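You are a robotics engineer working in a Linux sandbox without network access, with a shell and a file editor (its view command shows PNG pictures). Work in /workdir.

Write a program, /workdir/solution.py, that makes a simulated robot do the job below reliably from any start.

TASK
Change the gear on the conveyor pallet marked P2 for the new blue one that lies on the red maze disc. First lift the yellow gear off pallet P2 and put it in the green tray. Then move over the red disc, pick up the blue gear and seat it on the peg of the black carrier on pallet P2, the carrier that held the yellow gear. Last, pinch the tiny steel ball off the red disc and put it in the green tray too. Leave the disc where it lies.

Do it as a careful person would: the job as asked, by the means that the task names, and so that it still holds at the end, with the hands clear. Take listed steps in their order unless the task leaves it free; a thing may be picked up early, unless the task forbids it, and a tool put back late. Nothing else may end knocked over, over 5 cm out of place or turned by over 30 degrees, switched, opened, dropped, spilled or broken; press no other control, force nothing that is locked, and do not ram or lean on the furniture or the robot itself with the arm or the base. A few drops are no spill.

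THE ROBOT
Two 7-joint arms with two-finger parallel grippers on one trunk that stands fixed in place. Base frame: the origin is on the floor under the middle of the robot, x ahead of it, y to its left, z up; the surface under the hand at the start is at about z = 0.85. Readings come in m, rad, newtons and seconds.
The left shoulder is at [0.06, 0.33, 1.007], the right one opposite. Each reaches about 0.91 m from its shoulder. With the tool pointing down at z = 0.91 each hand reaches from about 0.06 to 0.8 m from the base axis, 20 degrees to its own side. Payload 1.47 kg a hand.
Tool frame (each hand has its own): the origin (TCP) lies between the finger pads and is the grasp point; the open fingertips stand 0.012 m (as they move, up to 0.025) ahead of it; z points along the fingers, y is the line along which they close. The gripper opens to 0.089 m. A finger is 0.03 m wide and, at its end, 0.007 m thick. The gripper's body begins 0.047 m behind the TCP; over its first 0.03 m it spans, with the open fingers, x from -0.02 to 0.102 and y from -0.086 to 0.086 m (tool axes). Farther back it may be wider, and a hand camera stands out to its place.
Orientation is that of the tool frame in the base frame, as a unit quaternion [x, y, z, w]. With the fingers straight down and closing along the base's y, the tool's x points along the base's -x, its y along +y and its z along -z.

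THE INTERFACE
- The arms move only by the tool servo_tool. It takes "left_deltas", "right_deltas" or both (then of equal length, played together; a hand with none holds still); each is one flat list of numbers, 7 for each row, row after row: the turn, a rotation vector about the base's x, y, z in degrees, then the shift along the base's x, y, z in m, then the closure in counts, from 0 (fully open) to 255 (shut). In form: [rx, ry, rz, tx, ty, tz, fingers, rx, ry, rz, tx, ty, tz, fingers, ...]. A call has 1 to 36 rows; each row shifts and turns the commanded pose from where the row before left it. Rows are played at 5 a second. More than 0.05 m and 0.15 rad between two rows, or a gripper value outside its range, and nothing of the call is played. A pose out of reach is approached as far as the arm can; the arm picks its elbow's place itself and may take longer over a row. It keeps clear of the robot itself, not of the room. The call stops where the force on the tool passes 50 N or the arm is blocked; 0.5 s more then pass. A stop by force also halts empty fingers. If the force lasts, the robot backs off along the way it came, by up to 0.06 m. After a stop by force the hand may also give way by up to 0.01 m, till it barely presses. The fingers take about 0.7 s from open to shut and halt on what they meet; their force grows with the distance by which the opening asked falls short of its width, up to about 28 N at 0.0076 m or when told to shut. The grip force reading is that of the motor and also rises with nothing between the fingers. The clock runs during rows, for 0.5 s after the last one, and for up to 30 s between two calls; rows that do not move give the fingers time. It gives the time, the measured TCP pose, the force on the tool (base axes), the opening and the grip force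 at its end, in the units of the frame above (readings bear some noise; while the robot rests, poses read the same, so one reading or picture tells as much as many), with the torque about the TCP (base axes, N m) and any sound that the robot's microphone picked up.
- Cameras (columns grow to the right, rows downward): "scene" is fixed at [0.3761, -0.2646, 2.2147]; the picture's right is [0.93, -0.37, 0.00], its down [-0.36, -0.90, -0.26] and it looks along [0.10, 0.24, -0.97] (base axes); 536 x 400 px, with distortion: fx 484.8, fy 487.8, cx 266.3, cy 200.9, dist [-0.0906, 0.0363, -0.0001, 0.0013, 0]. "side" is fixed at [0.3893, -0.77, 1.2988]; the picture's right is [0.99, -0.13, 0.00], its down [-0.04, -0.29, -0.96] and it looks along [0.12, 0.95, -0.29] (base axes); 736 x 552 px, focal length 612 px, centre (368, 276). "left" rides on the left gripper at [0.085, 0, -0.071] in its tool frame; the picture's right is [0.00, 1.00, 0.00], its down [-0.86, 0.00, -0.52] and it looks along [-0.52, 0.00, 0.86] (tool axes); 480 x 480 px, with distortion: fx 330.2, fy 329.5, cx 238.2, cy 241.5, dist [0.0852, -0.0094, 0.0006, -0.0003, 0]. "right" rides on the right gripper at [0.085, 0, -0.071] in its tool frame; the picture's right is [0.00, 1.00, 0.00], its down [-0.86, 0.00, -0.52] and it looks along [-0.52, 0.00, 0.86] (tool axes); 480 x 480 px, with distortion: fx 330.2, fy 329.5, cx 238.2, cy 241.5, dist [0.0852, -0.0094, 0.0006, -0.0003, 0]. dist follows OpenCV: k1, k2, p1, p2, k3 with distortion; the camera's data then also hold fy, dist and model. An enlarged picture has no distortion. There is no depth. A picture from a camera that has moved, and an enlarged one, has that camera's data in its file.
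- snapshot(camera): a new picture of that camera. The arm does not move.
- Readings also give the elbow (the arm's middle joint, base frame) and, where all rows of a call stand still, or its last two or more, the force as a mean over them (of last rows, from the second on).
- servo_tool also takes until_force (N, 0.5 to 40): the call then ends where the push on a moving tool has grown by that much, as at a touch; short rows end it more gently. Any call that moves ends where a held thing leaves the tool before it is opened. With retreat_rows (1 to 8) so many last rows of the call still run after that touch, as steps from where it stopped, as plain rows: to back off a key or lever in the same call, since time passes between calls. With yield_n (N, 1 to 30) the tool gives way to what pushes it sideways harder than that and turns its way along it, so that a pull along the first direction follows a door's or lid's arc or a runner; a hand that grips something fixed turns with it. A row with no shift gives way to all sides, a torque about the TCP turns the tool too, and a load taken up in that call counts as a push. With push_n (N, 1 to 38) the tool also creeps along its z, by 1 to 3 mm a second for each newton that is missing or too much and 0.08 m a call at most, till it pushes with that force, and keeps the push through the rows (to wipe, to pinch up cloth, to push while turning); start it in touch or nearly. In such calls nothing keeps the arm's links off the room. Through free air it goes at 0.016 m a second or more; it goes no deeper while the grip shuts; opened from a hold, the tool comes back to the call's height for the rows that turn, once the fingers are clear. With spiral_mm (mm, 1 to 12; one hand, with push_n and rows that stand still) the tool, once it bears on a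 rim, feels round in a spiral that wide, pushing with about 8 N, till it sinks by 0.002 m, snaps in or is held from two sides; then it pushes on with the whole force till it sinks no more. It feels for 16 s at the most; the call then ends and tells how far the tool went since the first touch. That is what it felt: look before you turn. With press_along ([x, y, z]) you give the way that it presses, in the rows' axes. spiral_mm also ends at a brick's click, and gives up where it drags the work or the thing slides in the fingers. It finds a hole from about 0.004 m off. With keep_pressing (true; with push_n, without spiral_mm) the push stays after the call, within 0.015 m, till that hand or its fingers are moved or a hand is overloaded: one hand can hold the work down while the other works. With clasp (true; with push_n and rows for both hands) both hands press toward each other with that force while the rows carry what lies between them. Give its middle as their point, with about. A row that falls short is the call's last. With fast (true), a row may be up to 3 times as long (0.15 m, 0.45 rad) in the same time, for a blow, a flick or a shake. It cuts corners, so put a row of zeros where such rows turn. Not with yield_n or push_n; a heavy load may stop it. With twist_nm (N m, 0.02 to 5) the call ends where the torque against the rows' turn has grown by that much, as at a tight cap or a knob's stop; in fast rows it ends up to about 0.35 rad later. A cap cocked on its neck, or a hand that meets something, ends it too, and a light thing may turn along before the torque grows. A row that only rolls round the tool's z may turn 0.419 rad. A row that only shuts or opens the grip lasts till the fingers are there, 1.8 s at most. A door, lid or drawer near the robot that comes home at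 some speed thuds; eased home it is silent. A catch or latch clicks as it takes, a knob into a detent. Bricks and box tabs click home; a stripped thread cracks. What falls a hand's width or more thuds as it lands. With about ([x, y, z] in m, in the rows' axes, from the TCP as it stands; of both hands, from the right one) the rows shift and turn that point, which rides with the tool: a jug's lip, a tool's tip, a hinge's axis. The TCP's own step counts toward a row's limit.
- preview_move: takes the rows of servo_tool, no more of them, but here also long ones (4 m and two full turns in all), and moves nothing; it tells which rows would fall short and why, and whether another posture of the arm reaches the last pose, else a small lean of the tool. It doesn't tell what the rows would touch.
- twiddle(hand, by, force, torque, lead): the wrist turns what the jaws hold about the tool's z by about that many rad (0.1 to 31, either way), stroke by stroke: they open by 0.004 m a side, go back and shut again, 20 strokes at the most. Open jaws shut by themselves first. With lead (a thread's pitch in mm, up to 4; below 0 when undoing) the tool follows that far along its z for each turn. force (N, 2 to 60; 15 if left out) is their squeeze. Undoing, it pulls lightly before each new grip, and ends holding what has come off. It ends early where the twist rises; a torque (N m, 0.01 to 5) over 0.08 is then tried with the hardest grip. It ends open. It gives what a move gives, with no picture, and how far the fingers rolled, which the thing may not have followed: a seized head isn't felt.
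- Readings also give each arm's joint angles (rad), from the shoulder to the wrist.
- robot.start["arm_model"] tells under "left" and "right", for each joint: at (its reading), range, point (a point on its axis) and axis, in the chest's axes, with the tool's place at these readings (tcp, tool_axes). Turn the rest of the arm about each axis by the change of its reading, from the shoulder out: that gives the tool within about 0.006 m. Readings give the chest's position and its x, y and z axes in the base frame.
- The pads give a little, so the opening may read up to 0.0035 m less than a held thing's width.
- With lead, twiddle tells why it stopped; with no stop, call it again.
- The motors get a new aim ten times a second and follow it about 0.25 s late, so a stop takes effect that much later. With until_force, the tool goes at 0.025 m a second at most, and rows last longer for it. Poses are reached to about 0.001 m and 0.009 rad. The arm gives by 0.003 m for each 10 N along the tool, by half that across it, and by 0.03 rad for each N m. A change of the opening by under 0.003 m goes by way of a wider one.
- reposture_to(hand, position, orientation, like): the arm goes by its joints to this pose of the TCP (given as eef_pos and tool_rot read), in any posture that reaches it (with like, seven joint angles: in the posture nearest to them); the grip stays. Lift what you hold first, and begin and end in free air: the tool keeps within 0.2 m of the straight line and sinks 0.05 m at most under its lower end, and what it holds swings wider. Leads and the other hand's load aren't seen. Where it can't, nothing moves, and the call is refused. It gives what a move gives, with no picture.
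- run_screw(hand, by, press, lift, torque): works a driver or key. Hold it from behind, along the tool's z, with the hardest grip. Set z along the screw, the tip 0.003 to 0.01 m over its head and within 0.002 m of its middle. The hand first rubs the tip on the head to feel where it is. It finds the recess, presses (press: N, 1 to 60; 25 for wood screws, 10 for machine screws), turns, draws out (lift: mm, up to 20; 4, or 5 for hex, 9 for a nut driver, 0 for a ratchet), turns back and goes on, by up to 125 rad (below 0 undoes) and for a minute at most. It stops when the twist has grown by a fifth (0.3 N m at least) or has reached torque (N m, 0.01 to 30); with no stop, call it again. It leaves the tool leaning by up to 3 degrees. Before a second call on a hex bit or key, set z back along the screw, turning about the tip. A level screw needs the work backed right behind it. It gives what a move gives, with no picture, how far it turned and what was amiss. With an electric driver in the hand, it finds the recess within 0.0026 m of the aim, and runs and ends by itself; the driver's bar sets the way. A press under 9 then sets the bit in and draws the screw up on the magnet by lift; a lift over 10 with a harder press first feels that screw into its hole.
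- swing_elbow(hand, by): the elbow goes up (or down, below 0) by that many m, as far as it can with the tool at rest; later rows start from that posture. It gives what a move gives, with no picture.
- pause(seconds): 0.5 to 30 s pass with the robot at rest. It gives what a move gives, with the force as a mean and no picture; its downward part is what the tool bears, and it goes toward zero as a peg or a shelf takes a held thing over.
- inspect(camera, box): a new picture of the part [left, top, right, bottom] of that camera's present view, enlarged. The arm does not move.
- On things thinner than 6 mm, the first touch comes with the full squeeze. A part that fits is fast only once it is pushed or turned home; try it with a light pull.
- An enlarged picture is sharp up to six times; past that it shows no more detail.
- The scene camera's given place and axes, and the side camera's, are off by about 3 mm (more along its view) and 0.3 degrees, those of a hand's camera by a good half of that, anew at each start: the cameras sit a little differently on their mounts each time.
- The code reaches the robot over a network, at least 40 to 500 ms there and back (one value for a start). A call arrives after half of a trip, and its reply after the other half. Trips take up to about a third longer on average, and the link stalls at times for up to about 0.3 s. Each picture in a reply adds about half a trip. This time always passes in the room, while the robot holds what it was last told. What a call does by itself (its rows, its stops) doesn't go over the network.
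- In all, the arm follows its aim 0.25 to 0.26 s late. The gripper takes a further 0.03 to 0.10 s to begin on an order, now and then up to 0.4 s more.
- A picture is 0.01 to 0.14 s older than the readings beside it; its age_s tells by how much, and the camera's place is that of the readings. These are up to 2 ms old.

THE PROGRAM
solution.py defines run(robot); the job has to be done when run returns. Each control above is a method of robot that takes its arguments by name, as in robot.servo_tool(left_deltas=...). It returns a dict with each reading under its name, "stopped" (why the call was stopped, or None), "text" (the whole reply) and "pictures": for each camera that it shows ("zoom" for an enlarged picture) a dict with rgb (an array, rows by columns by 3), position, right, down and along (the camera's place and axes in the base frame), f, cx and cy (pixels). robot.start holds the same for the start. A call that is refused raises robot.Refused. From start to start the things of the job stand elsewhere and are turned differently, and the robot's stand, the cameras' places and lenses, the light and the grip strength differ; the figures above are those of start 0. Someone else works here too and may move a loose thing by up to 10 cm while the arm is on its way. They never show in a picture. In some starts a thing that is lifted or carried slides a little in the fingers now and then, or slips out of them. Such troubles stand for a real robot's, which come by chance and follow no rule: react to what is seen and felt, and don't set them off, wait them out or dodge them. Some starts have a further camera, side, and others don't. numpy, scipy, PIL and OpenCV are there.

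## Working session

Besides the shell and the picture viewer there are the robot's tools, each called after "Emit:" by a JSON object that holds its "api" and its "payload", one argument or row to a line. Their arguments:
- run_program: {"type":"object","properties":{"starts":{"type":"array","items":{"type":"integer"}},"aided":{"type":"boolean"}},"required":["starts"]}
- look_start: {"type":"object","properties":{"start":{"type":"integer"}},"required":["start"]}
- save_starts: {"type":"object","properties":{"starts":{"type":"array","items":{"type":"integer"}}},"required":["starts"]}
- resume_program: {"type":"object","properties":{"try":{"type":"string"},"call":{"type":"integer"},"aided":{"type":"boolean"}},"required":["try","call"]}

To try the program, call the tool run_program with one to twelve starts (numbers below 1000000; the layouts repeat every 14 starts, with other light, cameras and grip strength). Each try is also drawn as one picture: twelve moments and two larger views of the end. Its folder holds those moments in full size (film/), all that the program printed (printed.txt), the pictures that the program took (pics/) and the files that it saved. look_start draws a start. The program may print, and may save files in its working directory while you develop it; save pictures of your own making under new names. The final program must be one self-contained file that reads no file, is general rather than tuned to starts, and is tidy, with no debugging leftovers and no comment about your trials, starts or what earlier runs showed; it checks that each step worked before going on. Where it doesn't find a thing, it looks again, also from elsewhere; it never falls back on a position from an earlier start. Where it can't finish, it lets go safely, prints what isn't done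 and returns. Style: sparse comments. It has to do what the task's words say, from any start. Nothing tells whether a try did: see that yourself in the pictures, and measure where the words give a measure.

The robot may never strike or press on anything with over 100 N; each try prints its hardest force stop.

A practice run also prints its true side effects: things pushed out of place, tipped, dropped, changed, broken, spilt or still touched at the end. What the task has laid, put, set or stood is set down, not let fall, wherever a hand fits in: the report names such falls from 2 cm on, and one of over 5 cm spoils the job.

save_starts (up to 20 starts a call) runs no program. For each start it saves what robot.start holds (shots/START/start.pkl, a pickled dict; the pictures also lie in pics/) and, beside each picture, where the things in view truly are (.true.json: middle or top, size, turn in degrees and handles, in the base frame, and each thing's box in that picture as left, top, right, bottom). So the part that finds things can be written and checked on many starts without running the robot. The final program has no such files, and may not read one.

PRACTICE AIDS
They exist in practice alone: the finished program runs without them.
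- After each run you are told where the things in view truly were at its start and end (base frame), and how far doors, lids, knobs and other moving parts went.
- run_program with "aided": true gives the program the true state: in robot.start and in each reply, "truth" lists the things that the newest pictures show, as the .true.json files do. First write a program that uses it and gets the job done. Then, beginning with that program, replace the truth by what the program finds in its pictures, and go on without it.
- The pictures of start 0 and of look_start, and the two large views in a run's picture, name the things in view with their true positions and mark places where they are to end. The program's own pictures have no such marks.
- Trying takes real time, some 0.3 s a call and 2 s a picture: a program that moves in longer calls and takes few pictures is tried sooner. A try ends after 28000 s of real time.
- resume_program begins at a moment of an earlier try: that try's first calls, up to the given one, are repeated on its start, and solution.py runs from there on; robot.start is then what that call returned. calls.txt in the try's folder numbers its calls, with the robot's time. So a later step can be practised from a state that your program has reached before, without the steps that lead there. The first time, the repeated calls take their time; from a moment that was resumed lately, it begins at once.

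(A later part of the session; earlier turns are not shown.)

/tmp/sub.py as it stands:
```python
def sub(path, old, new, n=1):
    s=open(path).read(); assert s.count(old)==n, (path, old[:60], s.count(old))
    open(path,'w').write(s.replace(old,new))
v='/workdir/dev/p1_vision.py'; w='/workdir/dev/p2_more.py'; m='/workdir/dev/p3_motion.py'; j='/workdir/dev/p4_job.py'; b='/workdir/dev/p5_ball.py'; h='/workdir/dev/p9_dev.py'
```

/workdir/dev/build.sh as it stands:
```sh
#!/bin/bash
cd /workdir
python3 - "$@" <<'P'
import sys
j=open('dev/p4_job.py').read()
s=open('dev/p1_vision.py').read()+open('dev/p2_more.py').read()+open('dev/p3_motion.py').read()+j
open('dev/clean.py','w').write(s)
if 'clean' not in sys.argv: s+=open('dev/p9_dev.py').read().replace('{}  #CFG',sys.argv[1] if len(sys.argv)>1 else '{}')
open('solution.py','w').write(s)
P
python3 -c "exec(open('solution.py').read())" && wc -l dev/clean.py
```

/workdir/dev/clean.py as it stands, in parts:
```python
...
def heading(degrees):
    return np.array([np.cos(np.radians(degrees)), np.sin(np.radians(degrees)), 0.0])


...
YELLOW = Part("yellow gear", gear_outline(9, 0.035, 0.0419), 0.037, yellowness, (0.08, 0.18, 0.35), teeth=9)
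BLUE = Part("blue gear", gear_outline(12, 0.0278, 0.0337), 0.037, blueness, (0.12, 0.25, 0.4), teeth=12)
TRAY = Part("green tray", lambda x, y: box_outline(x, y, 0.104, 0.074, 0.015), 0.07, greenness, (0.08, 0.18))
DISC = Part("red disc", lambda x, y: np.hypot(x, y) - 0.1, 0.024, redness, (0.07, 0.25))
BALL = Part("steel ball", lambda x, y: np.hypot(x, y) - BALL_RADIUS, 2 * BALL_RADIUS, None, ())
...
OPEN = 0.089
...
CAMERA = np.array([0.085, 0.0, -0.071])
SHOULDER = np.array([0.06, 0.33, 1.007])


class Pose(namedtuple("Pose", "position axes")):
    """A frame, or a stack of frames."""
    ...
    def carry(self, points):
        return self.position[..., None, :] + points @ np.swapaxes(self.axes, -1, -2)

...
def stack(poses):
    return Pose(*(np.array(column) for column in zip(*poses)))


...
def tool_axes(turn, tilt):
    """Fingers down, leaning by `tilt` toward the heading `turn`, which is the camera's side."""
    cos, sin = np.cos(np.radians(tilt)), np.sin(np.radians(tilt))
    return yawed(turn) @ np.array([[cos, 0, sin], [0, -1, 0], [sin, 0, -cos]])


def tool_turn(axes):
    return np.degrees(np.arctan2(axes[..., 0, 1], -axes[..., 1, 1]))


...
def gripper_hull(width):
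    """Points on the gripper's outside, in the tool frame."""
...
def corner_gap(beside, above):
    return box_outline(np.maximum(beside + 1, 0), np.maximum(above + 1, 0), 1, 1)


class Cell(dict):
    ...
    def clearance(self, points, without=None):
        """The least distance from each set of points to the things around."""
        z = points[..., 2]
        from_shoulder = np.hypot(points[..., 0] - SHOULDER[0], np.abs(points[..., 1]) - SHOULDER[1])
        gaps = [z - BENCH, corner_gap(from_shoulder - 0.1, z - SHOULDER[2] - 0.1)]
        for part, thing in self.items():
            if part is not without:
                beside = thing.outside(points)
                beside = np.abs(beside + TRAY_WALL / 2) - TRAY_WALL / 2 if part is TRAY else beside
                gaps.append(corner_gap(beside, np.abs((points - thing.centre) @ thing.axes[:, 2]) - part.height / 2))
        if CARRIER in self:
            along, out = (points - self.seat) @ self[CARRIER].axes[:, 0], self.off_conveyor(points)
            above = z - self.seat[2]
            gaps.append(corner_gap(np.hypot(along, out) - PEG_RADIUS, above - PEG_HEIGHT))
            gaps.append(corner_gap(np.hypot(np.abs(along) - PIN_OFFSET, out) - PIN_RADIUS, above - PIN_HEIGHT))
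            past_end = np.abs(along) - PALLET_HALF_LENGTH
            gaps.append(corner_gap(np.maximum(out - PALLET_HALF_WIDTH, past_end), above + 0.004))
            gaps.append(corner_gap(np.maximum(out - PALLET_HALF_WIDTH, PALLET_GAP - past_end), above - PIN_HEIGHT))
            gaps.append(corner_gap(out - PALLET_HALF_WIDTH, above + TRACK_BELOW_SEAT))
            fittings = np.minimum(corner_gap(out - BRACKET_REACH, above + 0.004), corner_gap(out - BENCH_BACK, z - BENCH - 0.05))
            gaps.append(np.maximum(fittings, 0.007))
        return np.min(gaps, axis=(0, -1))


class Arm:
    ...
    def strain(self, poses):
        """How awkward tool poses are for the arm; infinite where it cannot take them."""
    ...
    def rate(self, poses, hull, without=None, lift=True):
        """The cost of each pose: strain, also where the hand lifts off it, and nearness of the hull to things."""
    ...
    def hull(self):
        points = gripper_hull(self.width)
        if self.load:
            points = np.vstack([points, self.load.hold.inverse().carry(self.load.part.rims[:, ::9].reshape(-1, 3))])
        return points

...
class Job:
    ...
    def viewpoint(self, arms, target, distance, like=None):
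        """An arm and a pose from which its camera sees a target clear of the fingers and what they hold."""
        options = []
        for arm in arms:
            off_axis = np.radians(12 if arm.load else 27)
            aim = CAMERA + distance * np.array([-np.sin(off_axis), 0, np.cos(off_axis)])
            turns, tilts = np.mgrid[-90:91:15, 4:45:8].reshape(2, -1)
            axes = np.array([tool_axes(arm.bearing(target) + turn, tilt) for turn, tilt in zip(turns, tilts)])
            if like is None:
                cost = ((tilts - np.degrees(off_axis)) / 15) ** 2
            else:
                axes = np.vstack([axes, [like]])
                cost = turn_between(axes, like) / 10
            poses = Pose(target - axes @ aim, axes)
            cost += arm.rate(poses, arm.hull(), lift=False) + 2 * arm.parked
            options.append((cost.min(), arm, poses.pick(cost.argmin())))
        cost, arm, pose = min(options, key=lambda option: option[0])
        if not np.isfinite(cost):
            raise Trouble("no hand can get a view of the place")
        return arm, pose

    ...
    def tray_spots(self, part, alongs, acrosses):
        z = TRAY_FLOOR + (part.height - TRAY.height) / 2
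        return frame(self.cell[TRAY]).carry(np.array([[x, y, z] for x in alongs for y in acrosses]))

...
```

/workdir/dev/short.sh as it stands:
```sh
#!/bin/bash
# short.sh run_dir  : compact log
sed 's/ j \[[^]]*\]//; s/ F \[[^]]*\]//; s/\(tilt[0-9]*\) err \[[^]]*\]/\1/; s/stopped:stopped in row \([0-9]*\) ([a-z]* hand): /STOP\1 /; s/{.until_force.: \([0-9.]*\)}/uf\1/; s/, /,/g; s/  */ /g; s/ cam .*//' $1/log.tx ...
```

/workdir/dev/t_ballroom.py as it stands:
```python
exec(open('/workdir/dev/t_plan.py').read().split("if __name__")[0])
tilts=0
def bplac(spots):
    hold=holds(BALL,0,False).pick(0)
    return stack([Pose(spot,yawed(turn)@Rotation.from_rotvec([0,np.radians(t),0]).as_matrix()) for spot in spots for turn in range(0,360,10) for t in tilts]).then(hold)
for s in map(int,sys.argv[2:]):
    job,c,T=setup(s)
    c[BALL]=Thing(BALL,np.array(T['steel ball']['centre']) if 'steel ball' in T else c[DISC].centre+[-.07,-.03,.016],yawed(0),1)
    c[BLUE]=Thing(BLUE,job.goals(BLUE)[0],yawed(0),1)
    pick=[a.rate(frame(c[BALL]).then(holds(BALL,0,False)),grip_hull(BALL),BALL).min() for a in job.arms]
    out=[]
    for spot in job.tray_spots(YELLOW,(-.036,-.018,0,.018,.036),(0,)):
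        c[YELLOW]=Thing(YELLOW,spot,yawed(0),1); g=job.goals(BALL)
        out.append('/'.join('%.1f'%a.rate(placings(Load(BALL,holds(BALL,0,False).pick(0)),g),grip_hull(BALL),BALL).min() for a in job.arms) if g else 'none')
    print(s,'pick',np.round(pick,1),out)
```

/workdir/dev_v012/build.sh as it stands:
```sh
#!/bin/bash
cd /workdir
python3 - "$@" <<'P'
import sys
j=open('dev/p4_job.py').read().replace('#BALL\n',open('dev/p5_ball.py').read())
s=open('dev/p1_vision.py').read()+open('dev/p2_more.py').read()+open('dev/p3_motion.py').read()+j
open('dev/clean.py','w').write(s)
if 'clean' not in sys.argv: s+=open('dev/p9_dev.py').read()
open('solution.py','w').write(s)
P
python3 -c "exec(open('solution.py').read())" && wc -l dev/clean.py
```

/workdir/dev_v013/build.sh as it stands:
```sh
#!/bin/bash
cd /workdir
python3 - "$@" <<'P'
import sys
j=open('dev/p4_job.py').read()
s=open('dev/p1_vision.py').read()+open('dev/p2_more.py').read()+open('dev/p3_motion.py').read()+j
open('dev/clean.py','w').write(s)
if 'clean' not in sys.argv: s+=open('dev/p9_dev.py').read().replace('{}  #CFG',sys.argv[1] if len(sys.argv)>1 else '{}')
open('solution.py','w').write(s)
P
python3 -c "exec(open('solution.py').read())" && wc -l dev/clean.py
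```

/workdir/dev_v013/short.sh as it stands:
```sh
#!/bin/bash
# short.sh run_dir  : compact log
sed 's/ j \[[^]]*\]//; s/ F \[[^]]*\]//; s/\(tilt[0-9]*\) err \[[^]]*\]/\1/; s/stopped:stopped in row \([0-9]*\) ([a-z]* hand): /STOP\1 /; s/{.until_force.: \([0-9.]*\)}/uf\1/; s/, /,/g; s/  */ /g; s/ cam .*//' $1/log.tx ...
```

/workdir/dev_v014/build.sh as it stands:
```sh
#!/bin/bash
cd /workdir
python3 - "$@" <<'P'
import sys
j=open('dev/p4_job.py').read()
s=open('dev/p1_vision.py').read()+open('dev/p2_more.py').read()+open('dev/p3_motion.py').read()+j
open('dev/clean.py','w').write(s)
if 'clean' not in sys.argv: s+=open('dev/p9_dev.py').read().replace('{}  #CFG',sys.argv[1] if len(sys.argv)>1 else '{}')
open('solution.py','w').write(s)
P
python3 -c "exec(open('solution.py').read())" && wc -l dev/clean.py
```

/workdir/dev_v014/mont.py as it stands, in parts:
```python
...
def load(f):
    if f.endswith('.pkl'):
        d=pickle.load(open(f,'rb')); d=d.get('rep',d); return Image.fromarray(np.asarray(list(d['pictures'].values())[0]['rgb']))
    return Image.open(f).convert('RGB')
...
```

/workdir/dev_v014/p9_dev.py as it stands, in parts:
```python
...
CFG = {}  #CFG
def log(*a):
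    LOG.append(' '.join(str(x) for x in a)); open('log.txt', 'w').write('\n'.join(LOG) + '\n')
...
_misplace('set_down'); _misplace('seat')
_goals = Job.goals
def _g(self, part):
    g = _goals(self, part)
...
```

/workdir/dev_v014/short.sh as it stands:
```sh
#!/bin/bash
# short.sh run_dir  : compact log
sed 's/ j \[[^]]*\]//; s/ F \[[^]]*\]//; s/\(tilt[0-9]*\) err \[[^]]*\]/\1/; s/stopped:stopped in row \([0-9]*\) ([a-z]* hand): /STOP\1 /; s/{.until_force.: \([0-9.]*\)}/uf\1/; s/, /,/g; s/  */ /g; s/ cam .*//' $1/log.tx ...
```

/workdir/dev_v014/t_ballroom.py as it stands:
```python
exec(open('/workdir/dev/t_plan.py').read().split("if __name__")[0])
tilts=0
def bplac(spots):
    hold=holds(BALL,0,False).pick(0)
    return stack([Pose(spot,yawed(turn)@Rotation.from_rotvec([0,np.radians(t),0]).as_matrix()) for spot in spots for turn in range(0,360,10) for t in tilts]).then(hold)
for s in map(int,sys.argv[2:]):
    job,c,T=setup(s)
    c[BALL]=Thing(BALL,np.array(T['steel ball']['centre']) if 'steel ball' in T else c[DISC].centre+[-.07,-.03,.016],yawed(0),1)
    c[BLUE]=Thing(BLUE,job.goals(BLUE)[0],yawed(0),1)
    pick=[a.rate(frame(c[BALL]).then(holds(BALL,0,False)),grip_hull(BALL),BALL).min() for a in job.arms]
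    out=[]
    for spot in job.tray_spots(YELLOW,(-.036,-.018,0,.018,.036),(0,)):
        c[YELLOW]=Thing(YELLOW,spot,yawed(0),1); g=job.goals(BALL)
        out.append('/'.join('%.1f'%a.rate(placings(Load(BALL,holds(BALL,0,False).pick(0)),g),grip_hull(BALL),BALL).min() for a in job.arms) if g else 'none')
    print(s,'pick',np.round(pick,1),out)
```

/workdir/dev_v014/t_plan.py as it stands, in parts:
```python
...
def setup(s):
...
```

View /workdir/runs/030_start65/film.png

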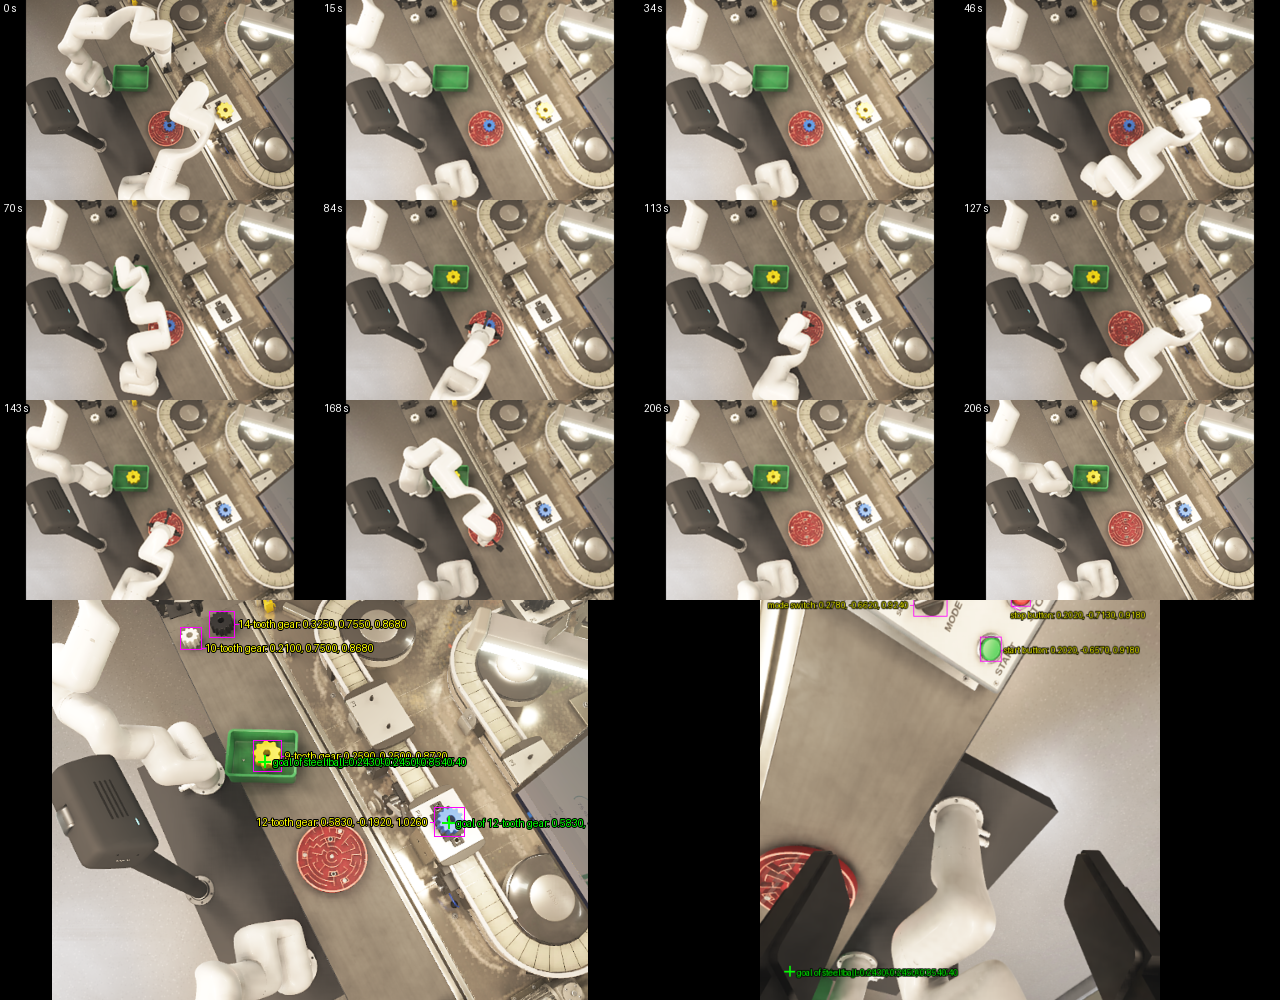

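```bash
cd /workdir; cat > /tmp/g.py <<'E'
exec(open('/workdir/dev/clean.py').read())
P=Pose(np.array([0.1659,0.2192,0.9704]),tool_axes(67,36))
for w in (0.022,0.05,0.06,0.07,0.089):
    pts=P.carry(gripper_hull(w)); r=np.hypot(pts[:,0]-.06,pts[:,1]-.33); r=np.where(pts[:,2]<1.13,r,9); i=r.argmin(); print(w,r[i].round(3),pts[i].round(3),gripper_hull(w)[i].round(3))
import pickle,json,glob
d=pickle.load(open('shots/9/start.pkl','rb')); print(json.dumps(d['arm_model']['left'],default=lambda x:np.round(x,3).tolist())[:1200])
for t in json.load(open(glob.glob('shots/9/pics/*scene.true.json')[0]))['things']:
    if 'tray' in t['name']: print(t)
E
python3 /tmp/g.py
```

```text
0.022 0.111 [0.116 0.234 1.021] [ 0.025 -0.052 -0.044]
0.05 0.102 [0.097 0.235 1.013] [ 0.015 -0.07  -0.041]
0.06 0.099 [0.092 0.236 1.014] [ 0.015 -0.075 -0.043]
0.07 0.097 [0.087 0.237 1.016] [ 0.015 -0.08  -0.046]
0.089 0.094 [0.076 0.237 1.021] [ 0.015 -0.09  -0.052]
{"at": [0.70424, -0.23335, 0.05149, 1.41145, 0.01292, 1.96315, -2.3822], "range": [[-3.05433, 3.05433], [-2.02458, 2.05949], [-3.05433, 3.05433], [-0.05236, 3.15905], [-3.05433, 3.05433], [-1.65806, 3.10669], [-3.05433, 3.05433]], "point": [[0.06, 0.33, 0.0], [0.06, 0.33, 0.0], [0.0083, 0.3739, 0.2851], [0.0455, 0.3388, 0.2972], [0.2528, 0.1406, 0.4998], [0.2528, 0.1406, 0.4998], [0.308, 0.0883, 0.4028]], "axis": [[0.0, 0.0, -1.0], [0.6475, 0.7621, 0.0], [0.1763, -0.1498, -0.9729], [0.6848, 0.7287, 0.0119], [-0.6702, 0.6361, -0.3824], [0.6884, 0.7253, 0.0], [0.0, 0.0, 1.0]], "slides": [false, false, false, false, false, false, false], "tcp": [0.308, 0.0883, 0.253], "tool_axes": [[-1.0, -0.0001, 0.0], [-0.0001, 1.0, 0.0], [0.0, 0.0, -1.0]]}
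{'name': 'good tray', 'top': [0.242, 0.245, 0.854], 'size': [0.192, 0.132], 'yaw': 151.0}
{'name': 'passed-parts tray', 'centre': [0.242, 0.245, 0.885], 'size': [0.2, 0.14, 0.07], 'yaw': 151.0, 'tilt': 0, 'foot_top_z': [0.85, 0.92], 'box': [169, 104, 252, 181]}
```

```bash
cd /workdir; python3 - <<'E'
import pickle,cv2,numpy as np
r=pickle.load(open('runs/030_start65/p29.pkl','rb'))['rep']['pictures']['left']['rgb']
cv2.imwrite('/tmp/v65.png',np.array(r)[...,::-1].astype(np.uint8))
E
```

```text
(no output)
```

View /tmp/v65.png

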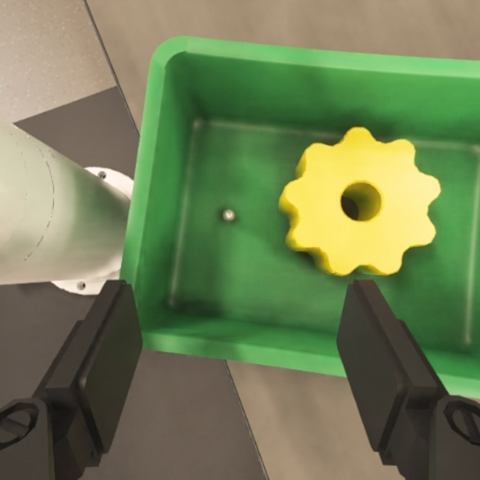

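```bash
cd /workdir; python3 - <<'E'
exec(open('/tmp/sub.py').read())
sub(j,'''            cost += arm.rate(poses, arm.hull(), lift=False) + 2 * arm.parked
''','''            cost += arm.rate(poses, arm.hull() if arm.load else gripper_hull(OPEN), lift=False) + 2 * arm.parked
''')
sub(m,'corner_gap(from_shoulder - 0.1, z - SHOULDER[2] - 0.1)','corner_gap(from_shoulder - SHOULDER_RADIUS, z - SHOULDER[2] - 0.1)')
sub(m,'''SHOULDER = np.array([0.06, 0.33, 1.007])
''','''SHOULDER, SHOULDER_RADIUS = np.array([0.06, 0.33, 1.007]), 0.11
''')
E
dev/build.sh; python3 dev/t_plan.py 8 9 5 2>&1 | cut -c1-150; python3 dev/t_ballroom.py 0 8 9 5 2>&1 | tail -12 | cut -c1-200
```

```text
1338 dev/clean.py
8 yellow r 12 pick az 57 c 0.5 gap 11.9 place [0.262 0.235 0.877] az 30 c 0.6 gap 11.1  2.3s
8 steel  l 0 pick az -70 c 0.0 gap 12.8 place [0.309 0.199 0.878] az -39 c 7.0 gap 4.3  0.4s
9 yellow r 12 pick az 57 c 0.5 gap 11.9 place [0.255 0.249 0.877] az 30 c 1.5 gap 9.3  1.6s
9 steel  l 0 pick az -70 c 0.0 gap 12.8 place [0.306 0.221 0.878] az -29 c 6.9 gap 4.5  0.3s
5 yellow r 22 pick az 37 c 0.6 gap 10.9 place [0.355 0.181 0.879] az 30 c 1.4 gap 9.2  1.8s
5 steel  r 0 pick az 30 c 0.0 gap 12.8 place [0.352 0.115 0.879] az 90 c 1.3 gap 8.6  2.3s
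8 pick [0.  0.6] ['4.5/5.9', '4.7/11.0', '3.4/3.6', '1.4/1.5', '1.4/1.4']
9 pick [0.  0.4] ['3.7/12.0', '3.9/inf', '2.7/2.8', '1.5/1.4', '1.5/1.4']
5 pick [0. 0.] ['1.2/1.1', '1.2/1.2', '4.0/4.0', '1.4/1.2', '1.3/1.1']
```

```bash
cd /workdir; python3 - <<'E'
exec(open('/tmp/sub.py').read())
sub(m,'np.array([0.06, 0.33, 1.007]), 0.11','np.array([0.06, 0.33, 1.007]), 0.1')
E
dev/build.sh; python3 dev/t_plan.py 8 9 2>&1 | cut -c1-150; cat > /tmp/vp.py <<'E'
exec(open('/workdir/dev/t_plan.py').read().split("if __name__")[0])
for s in (8,9):
  job,c,T=setup(s); job.arms[1].parked=True
  for al in (-.07,-.05,.05,.07):
    spot=job.tray_spots(BALL,[al],[0])[0]
    arm,P=job.viewpoint(job.arms,spot,.22)
    pts=P.carry(gripper_hull(OPEN)); r=np.hypot(pts[:,0]-.06,pts[:,1]-.33)[pts[:,2]<1.11].min()
    print(s,spot.round(3),arm.name,P.position.round(3),round(tool_turn(P.axes)),round(np.degrees(np.arccos(-P.axes[2,2]))),'r %.3f'%r,'strain %.1f'%arm.strain(stack([P]))[0])
E
python3 /tmp/vp.py; grep -h "err.*w 0.0079.*3.5}" runs/028_start5[01]/log.txt runs/030_start6[45]/log.txt | cut -c1-150
```

```text
1338 dev/clean.py
8 yellow r 12 pick az 57 c 0.5 gap 11.9 place [0.248 0.245 0.877] az 80 c 0.6 gap 12.1  1.6s
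8 steel  l 0 pick az -70 c 0.0 gap 12.8 place [0.294 0.198 0.879] az -40 c 1.4 gap 9.2  0.8s
9 yellow r 12 pick az 57 c 0.5 gap 11.9 place [0.255 0.249 0.877] az 40 c 0.9 gap 10.3  1.4s
9 steel  l 0 pick az -70 c 0.0 gap 12.8 place [0.306 0.221 0.878] az -29 c 6.9 gap 4.5  0.4s
8 [0.305 0.19  0.858] left [0.295 0.196 0.983] -30 12 r 0.188 strain 0.1
8 [0.289 0.202 0.858] left [0.279 0.207 0.983] -29 12 r 0.168 strain 0.2
8 [0.209 0.262 0.858] right [0.226 0.203 0.968] 106 36 r 0.155 strain 1.6
8 [0.193 0.274 0.858] right [0.212 0.216 0.968] 108 36 r 0.136 strain 3.5
9 [0.303 0.211 0.858] left [0.293 0.216 0.983] -26 12 r 0.177 strain 0.1
9 [0.286 0.221 0.858] left [0.275 0.226 0.983] -26 12 r 0.157 strain 0.3
9 [0.198 0.269 0.858] right [0.216 0.21  0.968] 107 36 r 0.142 strain 2.6
9 [0.181 0.279 0.858] right [0.215 0.228 0.968] 124 36 r 0.129 strain 5.4
   #81 t182.8 l 13r [0.2004, 0.2688, 0.8825] az-30 tilt18 err [0.3, 0.4, 19.7] w 0.0079 j [0.2, -0.8, 0.2, 2.9, 0.1, 1.4, -0.2] F [0.2, -0.3, 1.7] {'u
   #84 t190.5 l 12r [0.1954, 0.2719, 0.8825] az-30 tilt18 err [0.3, -0.4, 19.7] w 0.0079 j [0.4, -0.9, 0.1, 2.9, 0.0, 1.4, -0.1] F [-0.8, -0.2, -0.9] 
```

```bash
cd /workdir; python3 - <<'E'
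import pickle,glob,numpy as np
for d in sorted(glob.glob('runs/028_*')+glob.glob('runs/030_*')):
    last={}
    for f in sorted(glob.glob(d+'/p*.pkl')):
        T=pickle.load(open(f,'rb'))['T']
        for n in ('passed-parts tray','maze disc'):
            if n in T:
                c=np.array(T[n]['centre'])
                if n in last and np.linalg.norm(c-last[n])>0.0012: print(d,f[-7:],n,last[n],c)
                last[n]=c
E
dev/short.sh runs/030_start60 | tail -32 | cut -c1-120
```

```text
runs/030_start60 p39.pkl passed-parts tray [0.507 0.442 0.885] [0.509 0.441 0.885]
 #86 t180.8 r 11r [0.4389,-0.0549,1.0181] az105 tilt8 w 0.0889 
 #89 t184.2 r 6r [0.4326,-0.084,1.0163] az70 tilt20 w 0.0889 
 #92 t189.4 r 11r [0.3757,-0.0596,1.004] az0 tilt36 w 0.0889 
 scan [0.384,-0.021,0.878] err [1.8,1.0,-0.0] sup 0.55 12.9s
PLAN steel ball ('left',0,None) 0.3s
 #95 t197.4 r 21r [0.1993,-0.5792,1.2069] az-60 tilt0 w 0.0889 
 #96 t198.7 l 1r [0.1999,0.5806,1.2071] az60 tilt0 w 0.0227 
 #97 t204.6 l 26r [0.3834,-0.0209,0.9346] az-50 tilt0 w 0.0227 
 ball True [0.382,-0.022,0.878] err [-0.3,0.2,0.0] sup 0.52 0.6s
 #100 t206.5 l 3r [0.3824,-0.0216,0.9241] az-50 tilt0 w 0.0227 uf6
 #101 t207.7 l 3r [0.381,-0.0218,0.9135] az-50 tilt0 w 0.0227 uf6
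 #102 t210.2 l 13r [0.3819,-0.0222,0.8989] az-50 tilt0 w 0.0227 uf3 STOP9 the force on the tool changed 
 #103 t211.3 l 1r [0.3817,-0.0222,0.8989] az-50 tilt0 w 0.0079 
 truth steel ball [0.383,-0.022,0.893] tilt 0
 #104 t212.7 l 4r [0.3827,-0.0217,0.9142] az-50 tilt0 w 0.0079 uf20
 truth steel ball [0.502,0.387,0.955] tilt 2
 #105 t218.2 l 21r [0.5017,0.3866,0.9751] az80 tilt0 w 0.0079 
 see green tray True [0.509,0.444,0.885] err [1.6,1.8,0.0] yaw 83 lean 0.0 sup 0.52 0.3s
 truth steel ball [0.501,0.387,0.885] tilt 2
 #107 t223.0 l 18r [0.5011,0.3867,0.9043] az80 tilt0 w 0.0079 uf6
 truth steel ball [0.501,0.387,0.875] tilt 2
 #108 t224.2 l 3r [0.5013,0.3866,0.894] az80 tilt0 w 0.0079 uf6
 truth steel ball [0.501,0.387,0.861] tilt 2
 #109 t226.5 l 13r [0.501,0.3862,0.8789] az80 tilt0 w 0.0079 uf3.5 STOP9 the force on the tool changed 
 #110 t227.5 l 1r [0.5011,0.3862,0.8792] az80 tilt0 w 0.0224 
 #111 t228.4 l 2r [0.5012,0.3866,0.8869] az80 tilt0 w 0.0224 uf20
 #112 t232.1 l 15r [0.4561,0.38,0.9749] az7 tilt28 w 0.0224 
 #113 t233.4 l 1r [0.4561,0.38,0.9749] az7 tilt28 w 0.0887 
 ball True [0.502,0.386,0.858] err [0.4,0.5,0.0] sup 1.06 0.3s
 #116 t237.2 l 13r [0.1997,0.5801,1.2071] az60 tilt0 w 0.0887 
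 see yellow gear True [0.515,0.448,0.878] err [-4.5,-1.4,6.5] yaw 51 lean 0.0 sup 0.76 2.0s
 see blue gear True [0.725,-0.141,1.027] err [-8.2,1.5,0.9] yaw 123 lean 0.0 sup 0.62 0.3s
```

```bash
cd /workdir; python3 - <<'E'
exec(open('/tmp/sub.py').read())
sub(h,'''_goals = Job.goals
''','''def _belief(name):
    f = getattr(Job, name)
    def g(self, arm, *a, **k):
        c, rng = self.cell, self.robot.rng; done = self.__dict__.setdefault('shifted', set())
        if 'belief' in CFG and name == 'take_ball' and 'ball' not in done:
            done.add('ball'); d = (c[DISC].centre - c[BALL].centre) * [1, 1, 0]; c[BALL] = c[BALL]._replace(centre=c[BALL].centre + d * rng.uniform(.3, 1.3)); log('SHIFT ball')
        r = f(self, arm, *a, **k)
        if 'belief' in CFG and arm.load.part is not BLUE and arm.load.part not in done:
            done.add(arm.load.part); d = rng.uniform(.04, CFG['belief']) * heading(rng.uniform(0, 360)); log('SHIFT tray', d.round(3))
            for p in (TRAY, YELLOW):
                if p in c: c[p] = c[p]._replace(centre=c[p].centre + d)
        return r
    setattr(Job, name, g)
_belief('take_gear'); _belief('take_ball')
_goals = Job.goals
''')
E
dev/build.sh "{'belief':0.1}"
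```

```text
1338 dev/clean.py
```

Emit:
{"api": "run_program", "payload": {
  "starts": [0,9,11,5],
  "aided": true
}}

```text
start 0: the program ran to its end; ended at 207 s after 115 calls; force stops 0; side effects: none; picture: runs/031_start0/film.png
truly, at the start (base frame, m): 9-tooth gear middle [0.733, -0.144, 1.026], turned -73.0 degrees; good tray top [0.511, 0.196, 0.854], turned 179.0 degrees; 12-tooth gear middle [0.46, -0.06, 0.892], turned -90.0 degrees; carrier top [0.732, -0.143, 1.008], turned -90.0 degrees; steel ball middle [0.402, -0.098, 0.878], turned -125.0 degrees; maze disc middle [0.44, -0.06, 0.862], turned -90.0 degrees; inspection stop finger middle [0.707, -0.23, 0.983], slid to -0.0 (shut 0.0, open 0.042); passed-parts tray middle [0.511, 0.196, 0.885], turned 179.0 degrees; gear carrier middle [0.732, -0.143, 1.015], turned -90.0 degrees; conveyor pallet middle [0.732, -0.143, 0.995], turned -90.0 degrees; loading stop finger middle [0.707, 0.13, 0.983], slid to -0.0 (shut 0.0, open 0.042)
truly, at the end (base frame, m): 9-tooth gear middle [0.521, 0.206, 0.872], turned -40.0 degrees; good tray top [0.511, 0.196, 0.854], turned 179.0 degrees; 12-tooth gear middle [0.732, -0.144, 1.026], turned -70.0 degrees; carrier top [0.732, -0.143, 1.008], turned -90.0 degrees; steel ball middle [0.456, 0.197, 0.858], turned -55.0 degrees; start button middle [0.352, -0.607, 0.918], slid to -0.0 (shut 0.0, open 0.004); 10-tooth gear middle [0.36, 0.8, 0.868], turned 90.0 degrees
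truly, parts that move: inspection stop finger slides from 0 (shut) to 42 (open) mm: -0 at the start, -0 to -0 on the way, -0 at the end; loading stop finger slides from 0 (shut) to 42 (open) mm: -0 at the start, -0 to -0 on the way, -0 at the end; right bend wheel turns from 0 (shut) to 360 (open) degrees: 0 at the start, 0 to 0 on the way, 0 at the end; start button slides from 0 (shut) to 4 (open) mm: -0 at the start, -0 to -0 on the way, -0 at the end
Setback: the left hand does not see the steel ball under it
end 206.8 pictures 44

start 9: the program ran to its end; ended at 236 s after 121 calls; force stops 0; side effects: none; picture: runs/031_start9/film.png
truly, at the start (base frame, m): 9-tooth gear middle [0.583, -0.193, 1.026], turned -73.0 degrees; good tray top [0.242, 0.245, 0.854], turned 151.0 degrees; 12-tooth gear middle [0.31, -0.11, 0.892], turned -90.0 degrees; carrier top [0.582, -0.193, 1.008], turned -90.0 degrees; steel ball middle [0.26, -0.167, 0.878], turned 130.0 degrees; mode switch middle [0.278, -0.662, 0.924], turned to 0.0 degrees (shut 0.0, open 90.0); loading stop switch middle [0.278, -0.728, 0.924], turned to 0.0 degrees (shut 0.0, open 90.0); start button middle [0.202, -0.657, 0.918], slid to -0.0 (shut 0.0, open 0.004); stop button middle [0.202, -0.713, 0.918], slid to -0.0 (shut 0.0, open 0.004); inspection stop switch middle [0.278, -0.794, 0.924], turned to 0.0 degrees (shut 0.0, open 90.0); jog button middle [0.202, -0.769, 0.918], slid to -0.0 (shut 0.0, open 0.004); ring light switch middle [0.278, -0.86, 0.924], turned to 0.0 degrees (shut 0.0, open 90.0); check button middle [0.202, -0.825, 0.918], slid to -0.0 (shut 0.0, open 0.004); conveyor pallet middle [0.582, 0.167, 0.995], turned -90.0 degrees; speed dial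 middle [0.362, -0.882, 0.924], turned to 90.0 degrees (shut 0.0, open 180.0); passed-parts tray middle [0.242, 0.245, 0.885], turned 151.0 degrees
truly, at the end (base frame, m): 9-tooth gear middle [0.254, 0.249, 0.872], turned -90.0 degrees; good tray top [0.242, 0.245, 0.854], turned 151.0 degrees; 12-tooth gear middle [0.582, -0.193, 1.026], turned -90.0 degrees; carrier top [0.582, -0.193, 1.008], turned -90.0 degrees; steel ball middle [0.186, 0.275, 0.858], turned 147.0 degrees; start button middle [0.202, -0.657, 0.918], slid to -0.0 (shut 0.0, open 0.004); mode switch middle [0.278, -0.662, 0.924], turned to 0.0 degrees (shut 0.0, open 90.0); stop button middle [0.202, -0.713, 0.918], slid to -0.0 (shut 0.0, open 0.004); loading stop switch middle [0.278, -0.728, 0.924], turned to 0.0 degrees (shut 0.0, open 90.0); jog button middle [0.202, -0.769, 0.918], slid to -0.0 (shut 0.0, open 0.004); inspection stop switch middle [0.278, -0.794, 0.924], turned to 0.0 degrees (shut 0.0, open 90.0); 10-tooth gear middle [0.21, 0.75, 0.868], turned 90.0 degrees; check button middle [0.202, -0.825, 0.918], slid to -0.0 (shut 0.0, open 0.004); 14-tooth gear middle [0.325, 0.755, 0.868], turned 85.0 degrees; ring light switch middle [0.278, -0.86, 0.924], turned to 0.0 degrees (shut 0.0, open 90.0); reset button middle [0.202, -0.881, 0.918], slid to -0.0 (shut 0.0, open 0.004)
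truly, parts that move: mode switch turns from 0 (shut) to 90 (open) degrees: 0 at the start, 0 to 0 on the way, 0 at the end; loading stop switch turns from 0 (shut) to 90 (open) degrees: 0 at the start, 0 to 0 on the way, 0 at the end; start button slides from 0 (shut) to 4 (open) mm: -0 at the start, -0 to -0 on the way, -0 at the end; stop button slides from 0 (shut) to 4 (open) mm: -0 at the start, -0 to -0 on the way, -0 at the end; inspection stop switch turns from 0 (shut) to 90 (open) degrees: 0 at the start, 0 to 0 on the way, 0 at the end; jog button slides from 0 (shut) to 4 (open) mm: -0 at the start, -0 to -0 on the way, -0 at the end; ring light switch turns from 0 (shut) to 90 (open) degrees: 0 at the start, 0 to 0 on the way, 0 at the end; check button slides from 0 (shut) to 4 (open) mm: -0 at the start, -0 to -0 on the way, -0 at the end
Setback: the left hand does not see the steel ball under it
end 235.9 pictures 44

start 11: the program ran to its end; ended at 220 s after 121 calls; force stops 0; side effects: none; picture: runs/031_start11/film.png
truly, at the start (base frame, m): 9-tooth gear middle [0.733, -0.144, 1.026], turned -73.0 degrees; good tray top [0.47, 0.267, 0.854], turned -6.0 degrees; 12-tooth gear middle [0.46, -0.06, 0.892], turned -90.0 degrees; carrier top [0.732, -0.143, 1.008], turned -90.0 degrees; steel ball middle [0.38, -0.003, 0.878], turned -132.0 degrees; mode switch middle [0.428, -0.612, 0.924], turned to 0.0 degrees (shut 0.0, open 90.0); start button middle [0.352, -0.607, 0.918], slid to -0.0 (shut 0.0, open 0.004); stop button middle [0.352, -0.663, 0.918], slid to -0.0 (shut 0.0, open 0.004); loading stop switch middle [0.428, -0.678, 0.924], turned to 0.0 degrees (shut 0.0, open 90.0); jog button middle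 [0.352, -0.719, 0.918], slid to -0.0 (shut 0.0, open 0.004); inspection stop switch middle [0.428, -0.744, 0.924], turned to 0.0 degrees (shut 0.0, open 90.0); check button middle [0.352, -0.775, 0.918], slid to -0.0 (shut 0.0, open 0.004); ring light switch middle [0.428, -0.81, 0.924], turned to 0.0 degrees (shut 0.0, open 90.0); passed-parts tray middle [0.47, 0.267, 0.885], turned -6.0 degrees; reset button middle [0.352, -0.831, 0.918], slid to -0.0 (shut 0.0, open 0.004); speed dial middle [0.512, -0.832, 0.924], turned to 90.0 degrees (shut 0.0, open 180.0)
truly, at the end (base frame, m): 9-tooth gear middle [0.48, 0.265, 0.872], turned -39.0 degrees; good tray top [0.471, 0.265, 0.854], turned -4.0 degrees; 12-tooth gear middle [0.733, -0.143, 1.026], turned -101.0 degrees; carrier top [0.732, -0.143, 1.008], turned -90.0 degrees; steel ball middle [0.414, 0.27, 0.858], turned -82.0 degrees; start button middle [0.352, -0.607, 0.918], slid to -0.0 (shut 0.0, open 0.004); stop button middle [0.352, -0.663, 0.918], slid to -0.0 (shut 0.0, open 0.004); jog button middle [0.352, -0.719, 0.918], slid to -0.0 (shut 0.0, open 0.004); mode switch middle [0.428, -0.612, 0.924], turned to 0.0 degrees (shut 0.0, open 90.0); loading stop switch middle [0.428, -0.678, 0.924], turned to 0.0 degrees (shut 0.0, open 90.0); check button middle [0.352, -0.775, 0.918], slid to -0.0 (shut 0.0, open 0.004); inspection stop switch middle [0.428, -0.744, 0.924], turned to 0.0 degrees (shut 0.0, open 90.0); reset button middle [0.352, -0.831, 0.918], slid to -0.0 (shut 0.0, open 0.004); ring light switch middle [0.428, -0.81, 0.924], turned to 0.0 degrees (shut 0.0, open 90.0); 10-tooth gear middle [0.36, 0.8, 0.868], turned 90.0 degrees
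truly, parts that move: mode switch turns from 0 (shut) to 90 (open) degrees: 0 at the start, 0 to 0 on the way, 0 at the end; start button slides from 0 (shut) to 4 (open) mm: -0 at the start, -0 to -0 on the way, -0 at the end; stop button slides from 0 (shut) to 4 (open) mm: -0 at the start, -0 to -0 on the way, -0 at the end; loading stop switch turns from 0 (shut) to 90 (open) degrees: 0 at the start, 0 to 0 on the way, 0 at the end; jog button slides from 0 (shut) to 4 (open) mm: -0 at the start, -0 to -0 on the way, -0 at the end; inspection stop switch turns from 0 (shut) to 90 (open) degrees: 0 at the start, 0 to 0 on the way, 0 at the end; check button slides from 0 (shut) to 4 (open) mm: -0 at the start, -0 to -0 on the way, -0 at the end; ring light switch turns from 0 (shut) to 90 (open) degrees: 0 at the start, 0 to 0 on the way, 0 at the end
Setback: the right hand does not see the blue gear under it
Setback: the left hand does not see the steel ball under it
end 219.2 pictures 47

start 5: the program ran to its end; ended at 212 s after 118 calls; force stops 0; side effects: none; picture: runs/031_start5/film.png
truly, at the start (base frame, m): 9-tooth gear middle [0.683, -0.194, 1.026], turned -73.0 degrees; good tray top [0.346, 0.171, 0.854], turned -84.0 degrees; 12-tooth gear middle [0.41, -0.11, 0.892], turned -90.0 degrees; carrier top [0.682, -0.193, 1.008], turned -90.0 degrees; mode switch middle [0.378, -0.662, 0.924], turned to 0.0 degrees (shut 0.0, open 90.0); start button middle [0.302, -0.657, 0.918], slid to -0.0 (shut 0.0, open 0.004); stop button middle [0.302, -0.713, 0.918], slid to -0.0 (shut 0.0, open 0.004); loading stop switch middle [0.378, -0.728, 0.924], turned to 0.0 degrees (shut 0.0, open 90.0); jog button middle [0.302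, -0.769, 0.918], slid to -0.0 (shut 0.0, open 0.004); inspection stop switch middle [0.378, -0.794, 0.924], turned to 0.0 degrees (shut 0.0, open 90.0); check button middle [0.302, -0.825, 0.918], slid to -0.0 (shut 0.0, open 0.004); ring light switch middle [0.378, -0.86, 0.924], turned to 0.0 degrees (shut 0.0, open 90.0); passed-parts tray middle [0.346, 0.171, 0.885], turned -84.0 degrees; reset button middle [0.302, -0.881, 0.918], slid to -0.0 (shut 0.0, open 0.004); speed dial middle [0.462, -0.882, 0.924], turned to 90.0 degrees (shut 0.0, open 180.0); conveyor pallet middle [0.683, 0.167, 0.995], turned -90.0 degrees
truly, at the end (base frame, m): 9-tooth gear middle [0.356, 0.181, 0.872], turned -100.0 degrees; good tray top [0.347, 0.171, 0.854], turned -84.0 degrees; 12-tooth gear middle [0.683, -0.193, 1.026], turned -100.0 degrees; carrier top [0.682, -0.193, 1.008], turned -90.0 degrees; steel ball middle [0.351, 0.113, 0.858], turned -50.0 degrees; start button middle [0.302, -0.657, 0.918], slid to -0.0 (shut 0.0, open 0.004); stop button middle [0.302, -0.713, 0.918], slid to -0.0 (shut 0.0, open 0.004); mode switch middle [0.378, -0.662, 0.924], turned to 0.0 degrees (shut 0.0, open 90.0); jog button middle [0.302, -0.769, 0.918], slid to -0.0 (shut 0.0, open 0.004); loading stop switch middle [0.378, -0.728, 0.924], turned to 0.0 degrees (shut 0.0, open 90.0); check button middle [0.302, -0.825, 0.918], slid to -0.0 (shut 0.0, open 0.004); inspection stop switch middle [0.378, -0.794, 0.924], turned to 0.0 degrees (shut 0.0, open 90.0); reset button middle [0.302, -0.881, 0.918], slid to -0.0 (shut 0.0, open 0.004); ring light switch middle [0.378, -0.86, 0.924], turned to 0.0 degrees (shut 0.0, open 90.0)
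truly, parts that move: mode switch turns from 0 (shut) to 90 (open) degrees: 0 at the start, 0 to 0 on the way, 0 at the end; start button slides from 0 (shut) to 4 (open) mm: -0 at the start, -0 to -0 on the way, -0 at the end; stop button slides from 0 (shut) to 4 (open) mm: -0 at the start, -0 to -0 on the way, -0 at the end; loading stop switch turns from 0 (shut) to 90 (open) degrees: 0 at the start, 0 to 0 on the way, 0 at the end; jog button slides from 0 (shut) to 4 (open) mm: -0 at the start, -0 to -0 on the way, -0 at the end; inspection stop switch turns from 0 (shut) to 90 (open) degrees: 0 at the start, 0 to 0 on the way, 0 at the end; check button slides from 0 (shut) to 4 (open) mm: -0 at the start, -0 to -0 on the way, -0 at the end; ring light switch turns from 0 (shut) to 90 (open) degrees: 0 at the start, 0 to 0 on the way, 0 at the end
Setback: the right hand does not see the steel ball under it
end 211.7 pictures 44
```

```bash
cd /workdir; ls runs | tail -4; python3 - <<'E'
import pickle,glob,numpy as np
for d in sorted(glob.glob('runs/031_*')):
    last={}
    for f in sorted(glob.glob(d+'/p*.pkl')):
        T=pickle.load(open(f,'rb'))['T']
        for n in ('passed-parts tray','maze disc'):
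            if n in T:
                c=np.array(T[n]['centre'])
                if n in last and np.linalg.norm(c-last[n])>0.0012: print(d,f[-7:],n,last[n],c)
                last[n]=c
E
grep -n 'SHIFT\|picture 4[0-9]' runs/031_start11/log.txt | cut -c1-80; tail -32 runs/031_start11/log.txt | grep -v truth | sed 's/ j \[[^]]*\]//' | cut -c1-160
```

```text
031_start0
031_start11
031_start5
031_start9
runs/031_start11 p45.pkl passed-parts tray [0.47  0.267 0.885] [0.471 0.265 0.885]
32:SHIFT tray [-0.012 -0.055  0.   ]
127:SHIFT ball
154:   #97 picture 40 inspect left 
162:SHIFT tray [-0.037 -0.018  0.   ]
165:   #104 picture 41 snapshot left 
169:   #106 picture 42 snapshot left 
173:   #108 picture 43 snapshot left 
177:   #110 picture 44 snapshot left 
189:   #118 picture 45 snapshot left 
190:   #119 picture 46 inspect left 
193:   #121 picture 47 snapshot scene 
   #103 t188.2 l 13r [0.377, 0.2561, 0.9747] az0 tilt0 err [-0.7, 0.4, -1.1] w 0.0075 F [-0.5, 0.2, -0.4] 
   #104 picture 41 snapshot left 
 see green tray True [0.471, 0.266, 0.885] err [0.9, -1.2, 0.0] yaw 174 lean 0.0 sup 0.41 0.2s
   #105 t190.6 l 6r [0.4051, 0.2754, 1.1381] az-9 tilt12 err [1.8, -1.0, 0.2] w 0.0075 F [0.2, -0.2, -0.4] 
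   #106 picture 42 snapshot left 
 see green tray True [0.471, 0.267, 0.885] err [1.2, -0.4, 0.0] yaw 174 lean 0.0 sup 0.75 0.1s
   #107 t192.4 l 4r [0.3747, 0.2638, 1.0441] az-12 tilt12 err [-0.5, -0.5, -1.5] w 0.0075 F [0.8, -0.2, -0.4] 
   #108 picture 43 snapshot left 
 see yellow gear True [0.48, 0.267, 0.874] err [0.9, -0.4, 1.8] yaw 80 lean 0.0 sup 0.67 6.4s
   #109 t201.1 l 4r [0.4165, 0.2736, 0.9745] az-0 tilt0 err [1.0, 1.6, -1.3] w 0.0075 F [0.3, -0.3, 0.6] 
   #110 picture 44 snapshot left 
 see green tray True [0.47, 0.267, 0.885] err [0.2, 0.1, 0.0] yaw 174 lean 0.0 sup 0.36 0.3s
   #111 t206.1 l 18r [0.4131, 0.2714, 0.9088] az0 tilt0 err [-2.4, -0.6, 3.0] w 0.0075 F [0.4, -0.9, 0.4] {'until_force': 6}
   #112 t207.5 l 4r [0.415, 0.2716, 0.8925] az0 tilt0 err [-0.5, -0.4, -1.3] w 0.0075 F [-0.2, -0.8, -0.9] {'until_force': 6}
   #113 t209.8 l 12r [0.4154, 0.2718, 0.8787] az0 tilt0 err [-0.1, -0.2, 14.9] w 0.0075 F [0.0, -0.7, 1.0] {'until_force': 3.5} stopped:stopped in row 8 (left h
   #114 t210.8 l 1r [0.4155, 0.2718, 0.879] az0 tilt0 err [0.1, 0.0, 0.3] w 0.0225 F [0.2, 0.2, 0.7] 
   #115 t211.8 l 2r [0.4153, 0.2716, 0.8868] az0 tilt0 err [-0.2, -0.2, -0.2] w 0.0225 F [0.1, 0.1, 0.7] {'until_force': 20}
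   #116 t213.9 l 7r [0.3866, 0.2748, 0.9801] az-9 tilt20 err [-0.4, -1.7, -0.4] w 0.0225 F [0.3, 0.1, 0.3] 
   #117 t215.2 l 1r [0.3867, 0.2748, 0.9801] az-9 tilt20 err [0.1, 0.0, 0.0] w 0.089 F [0.1, -0.5, 0.4] 
   #118 picture 45 snapshot left 
   #119 picture 46 inspect left 
 ball True [0.415, 0.269, 0.858] err [1.0, -1.0, 0.0] sup 1.12 0.4s
   #120 t219.2 l 13r [0.1994, 0.5832, 1.2067] az60 tilt0 err [-0.6, 3.2, -0.3] w 0.089 F [-0.1, -0.4, 0.0] 
   #121 picture 47 snapshot scene 
 see yellow gear True [0.473, 0.27, 0.879] err [-7.1, 5.4, 6.5] yaw 81 lean 0.0 sup 0.81 0.5s
 see blue gear True [0.726, -0.138, 1.028] err [-7.0, 4.5, 1.8] yaw 108 lean 0.0 sup 0.68 0.4s
```

```bash
cd /workdir; dev/build.sh clean; python3 -m pyflakes dev/clean.py 2>&1 | head; awk 'length>120{print FILENAME": "FNR": "length": "$0}' dev/p1_vision.py dev/p2_more.py dev/p3_motion.py dev/p4_job.py; python3 - <<'E'
import ast,re
s=open('/workdir/dev/clean.py').read(); t=ast.parse(s)
names=[n.name for n in ast.walk(t) if isinstance(n,(ast.FunctionDef,ast.ClassDef))]
names+=[x.id for n in t.body if isinstance(n,ast.Assign) for tg in n.targets for x in ast.walk(tg) if isinstance(x,ast.Name)]
print('unused:',[n for n in names if len(re.findall(r'\b'+n+r'\b',s))<2])
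print('docstrings',sum(1 for n in ast.walk(t) if isinstance(n,(ast.FunctionDef,ast.ClassDef)) and ast.get_docstring(n)),'of',sum(1 for n in ast.walk(t) if isinstance(n,(ast.FunctionDef,ast.ClassDef))))
print([l.strip() for l in s.splitlines() if '#' in l])
E
```

```text
1338 dev/clean.py
python3.13: No module named pyflakes
dev/p2_more.py: 71: 134:     fitted = least_squares(lambda c: np.linalg.norm(rim - c, axis=1) - DISC.radius + 0.002, rim.mean(0), loss="cauchy", f_scale=0.003)
dev/p3_motion.py: 69: 123:     for back, near, far, half in ((0.044, -0.025, 0.025, 0.052), (0.062, 0.075, 0.111, 0.02), (0.08, -0.059, -0.03, 0.018),
dev/p3_motion.py: 71: 123:         points += [(x, y, -back) for x in np.linspace(near, far, 4) for y in np.linspace(-half, half, 1 + int(half * 130))]
dev/p3_motion.py: 155: 129:             fittings = np.minimum(corner_gap(out - BRACKET_REACH, above + 0.004), corner_gap(out - BENCH_BACK, z - BENCH - 0.05))
dev/p3_motion.py: 182: 123:         return View(picture, np.multiply(picture["along"], 1.1 * (other - one)) - self.pose.axes[:, 1] * (one + other) / 2)
dev/p3_motion.py: 218: 121:         possible = (span > 0.17) & (span < 0.636) & (to_other_arm > 0.16) & (np.abs(roll) < 150) & (down[..., 2] < -0.54)
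dev/p3_motion.py: 228: 132:             cost += 3 * (np.linalg.norm(poses.position - pose.position, axis=1) < 0.04) * (turn_between(poses.axes, pose.axes) < 15)
dev/p3_motion.py: 363: 121:         closure = round(np.interp(width, [0, 0.006, 0.019, 0.037, 0.054, 0.072, OPEN], [255, 240, 200, 150, 100, 50, 0]))
dev/p4_job.py: 257: 125:                 if all(thing.outside(spot) > part.radius + 0.015 for other, thing in self.cell.items() if other is not part)]
dev/p4_job.py: 269: 125:             return np.array([arm.rate(placings(Load(part, grips[tilt].pick(0)), spots), hull, part).min() if want else np.inf
dev/p4_job.py: 276: 124:             options += [(first + leaving([spot], np.isfinite(first)), 4 + (taking(Pose(spot, yawed(0))) + last).min(), spot)
unused: ['run']
docstrings 73 of 160
["BRACKET_REACH, BENCH_BACK, BENCH_FRONT = 0.102, 0.135, 0.4  # from the conveyor's middle", '# ---------------------------------------------------------------- the things', '# ---------------------------------------------------------------- seeing', '# ---------------------------------------------------------------- the cell and the arms', '# ---------------------------------------------------------------- holding things', '# ---------------------------------------------------------------- the job', '# ---- finding', '# ---- planning', '# ---- handling', '# ---- checking', '# ---- the steps']
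```

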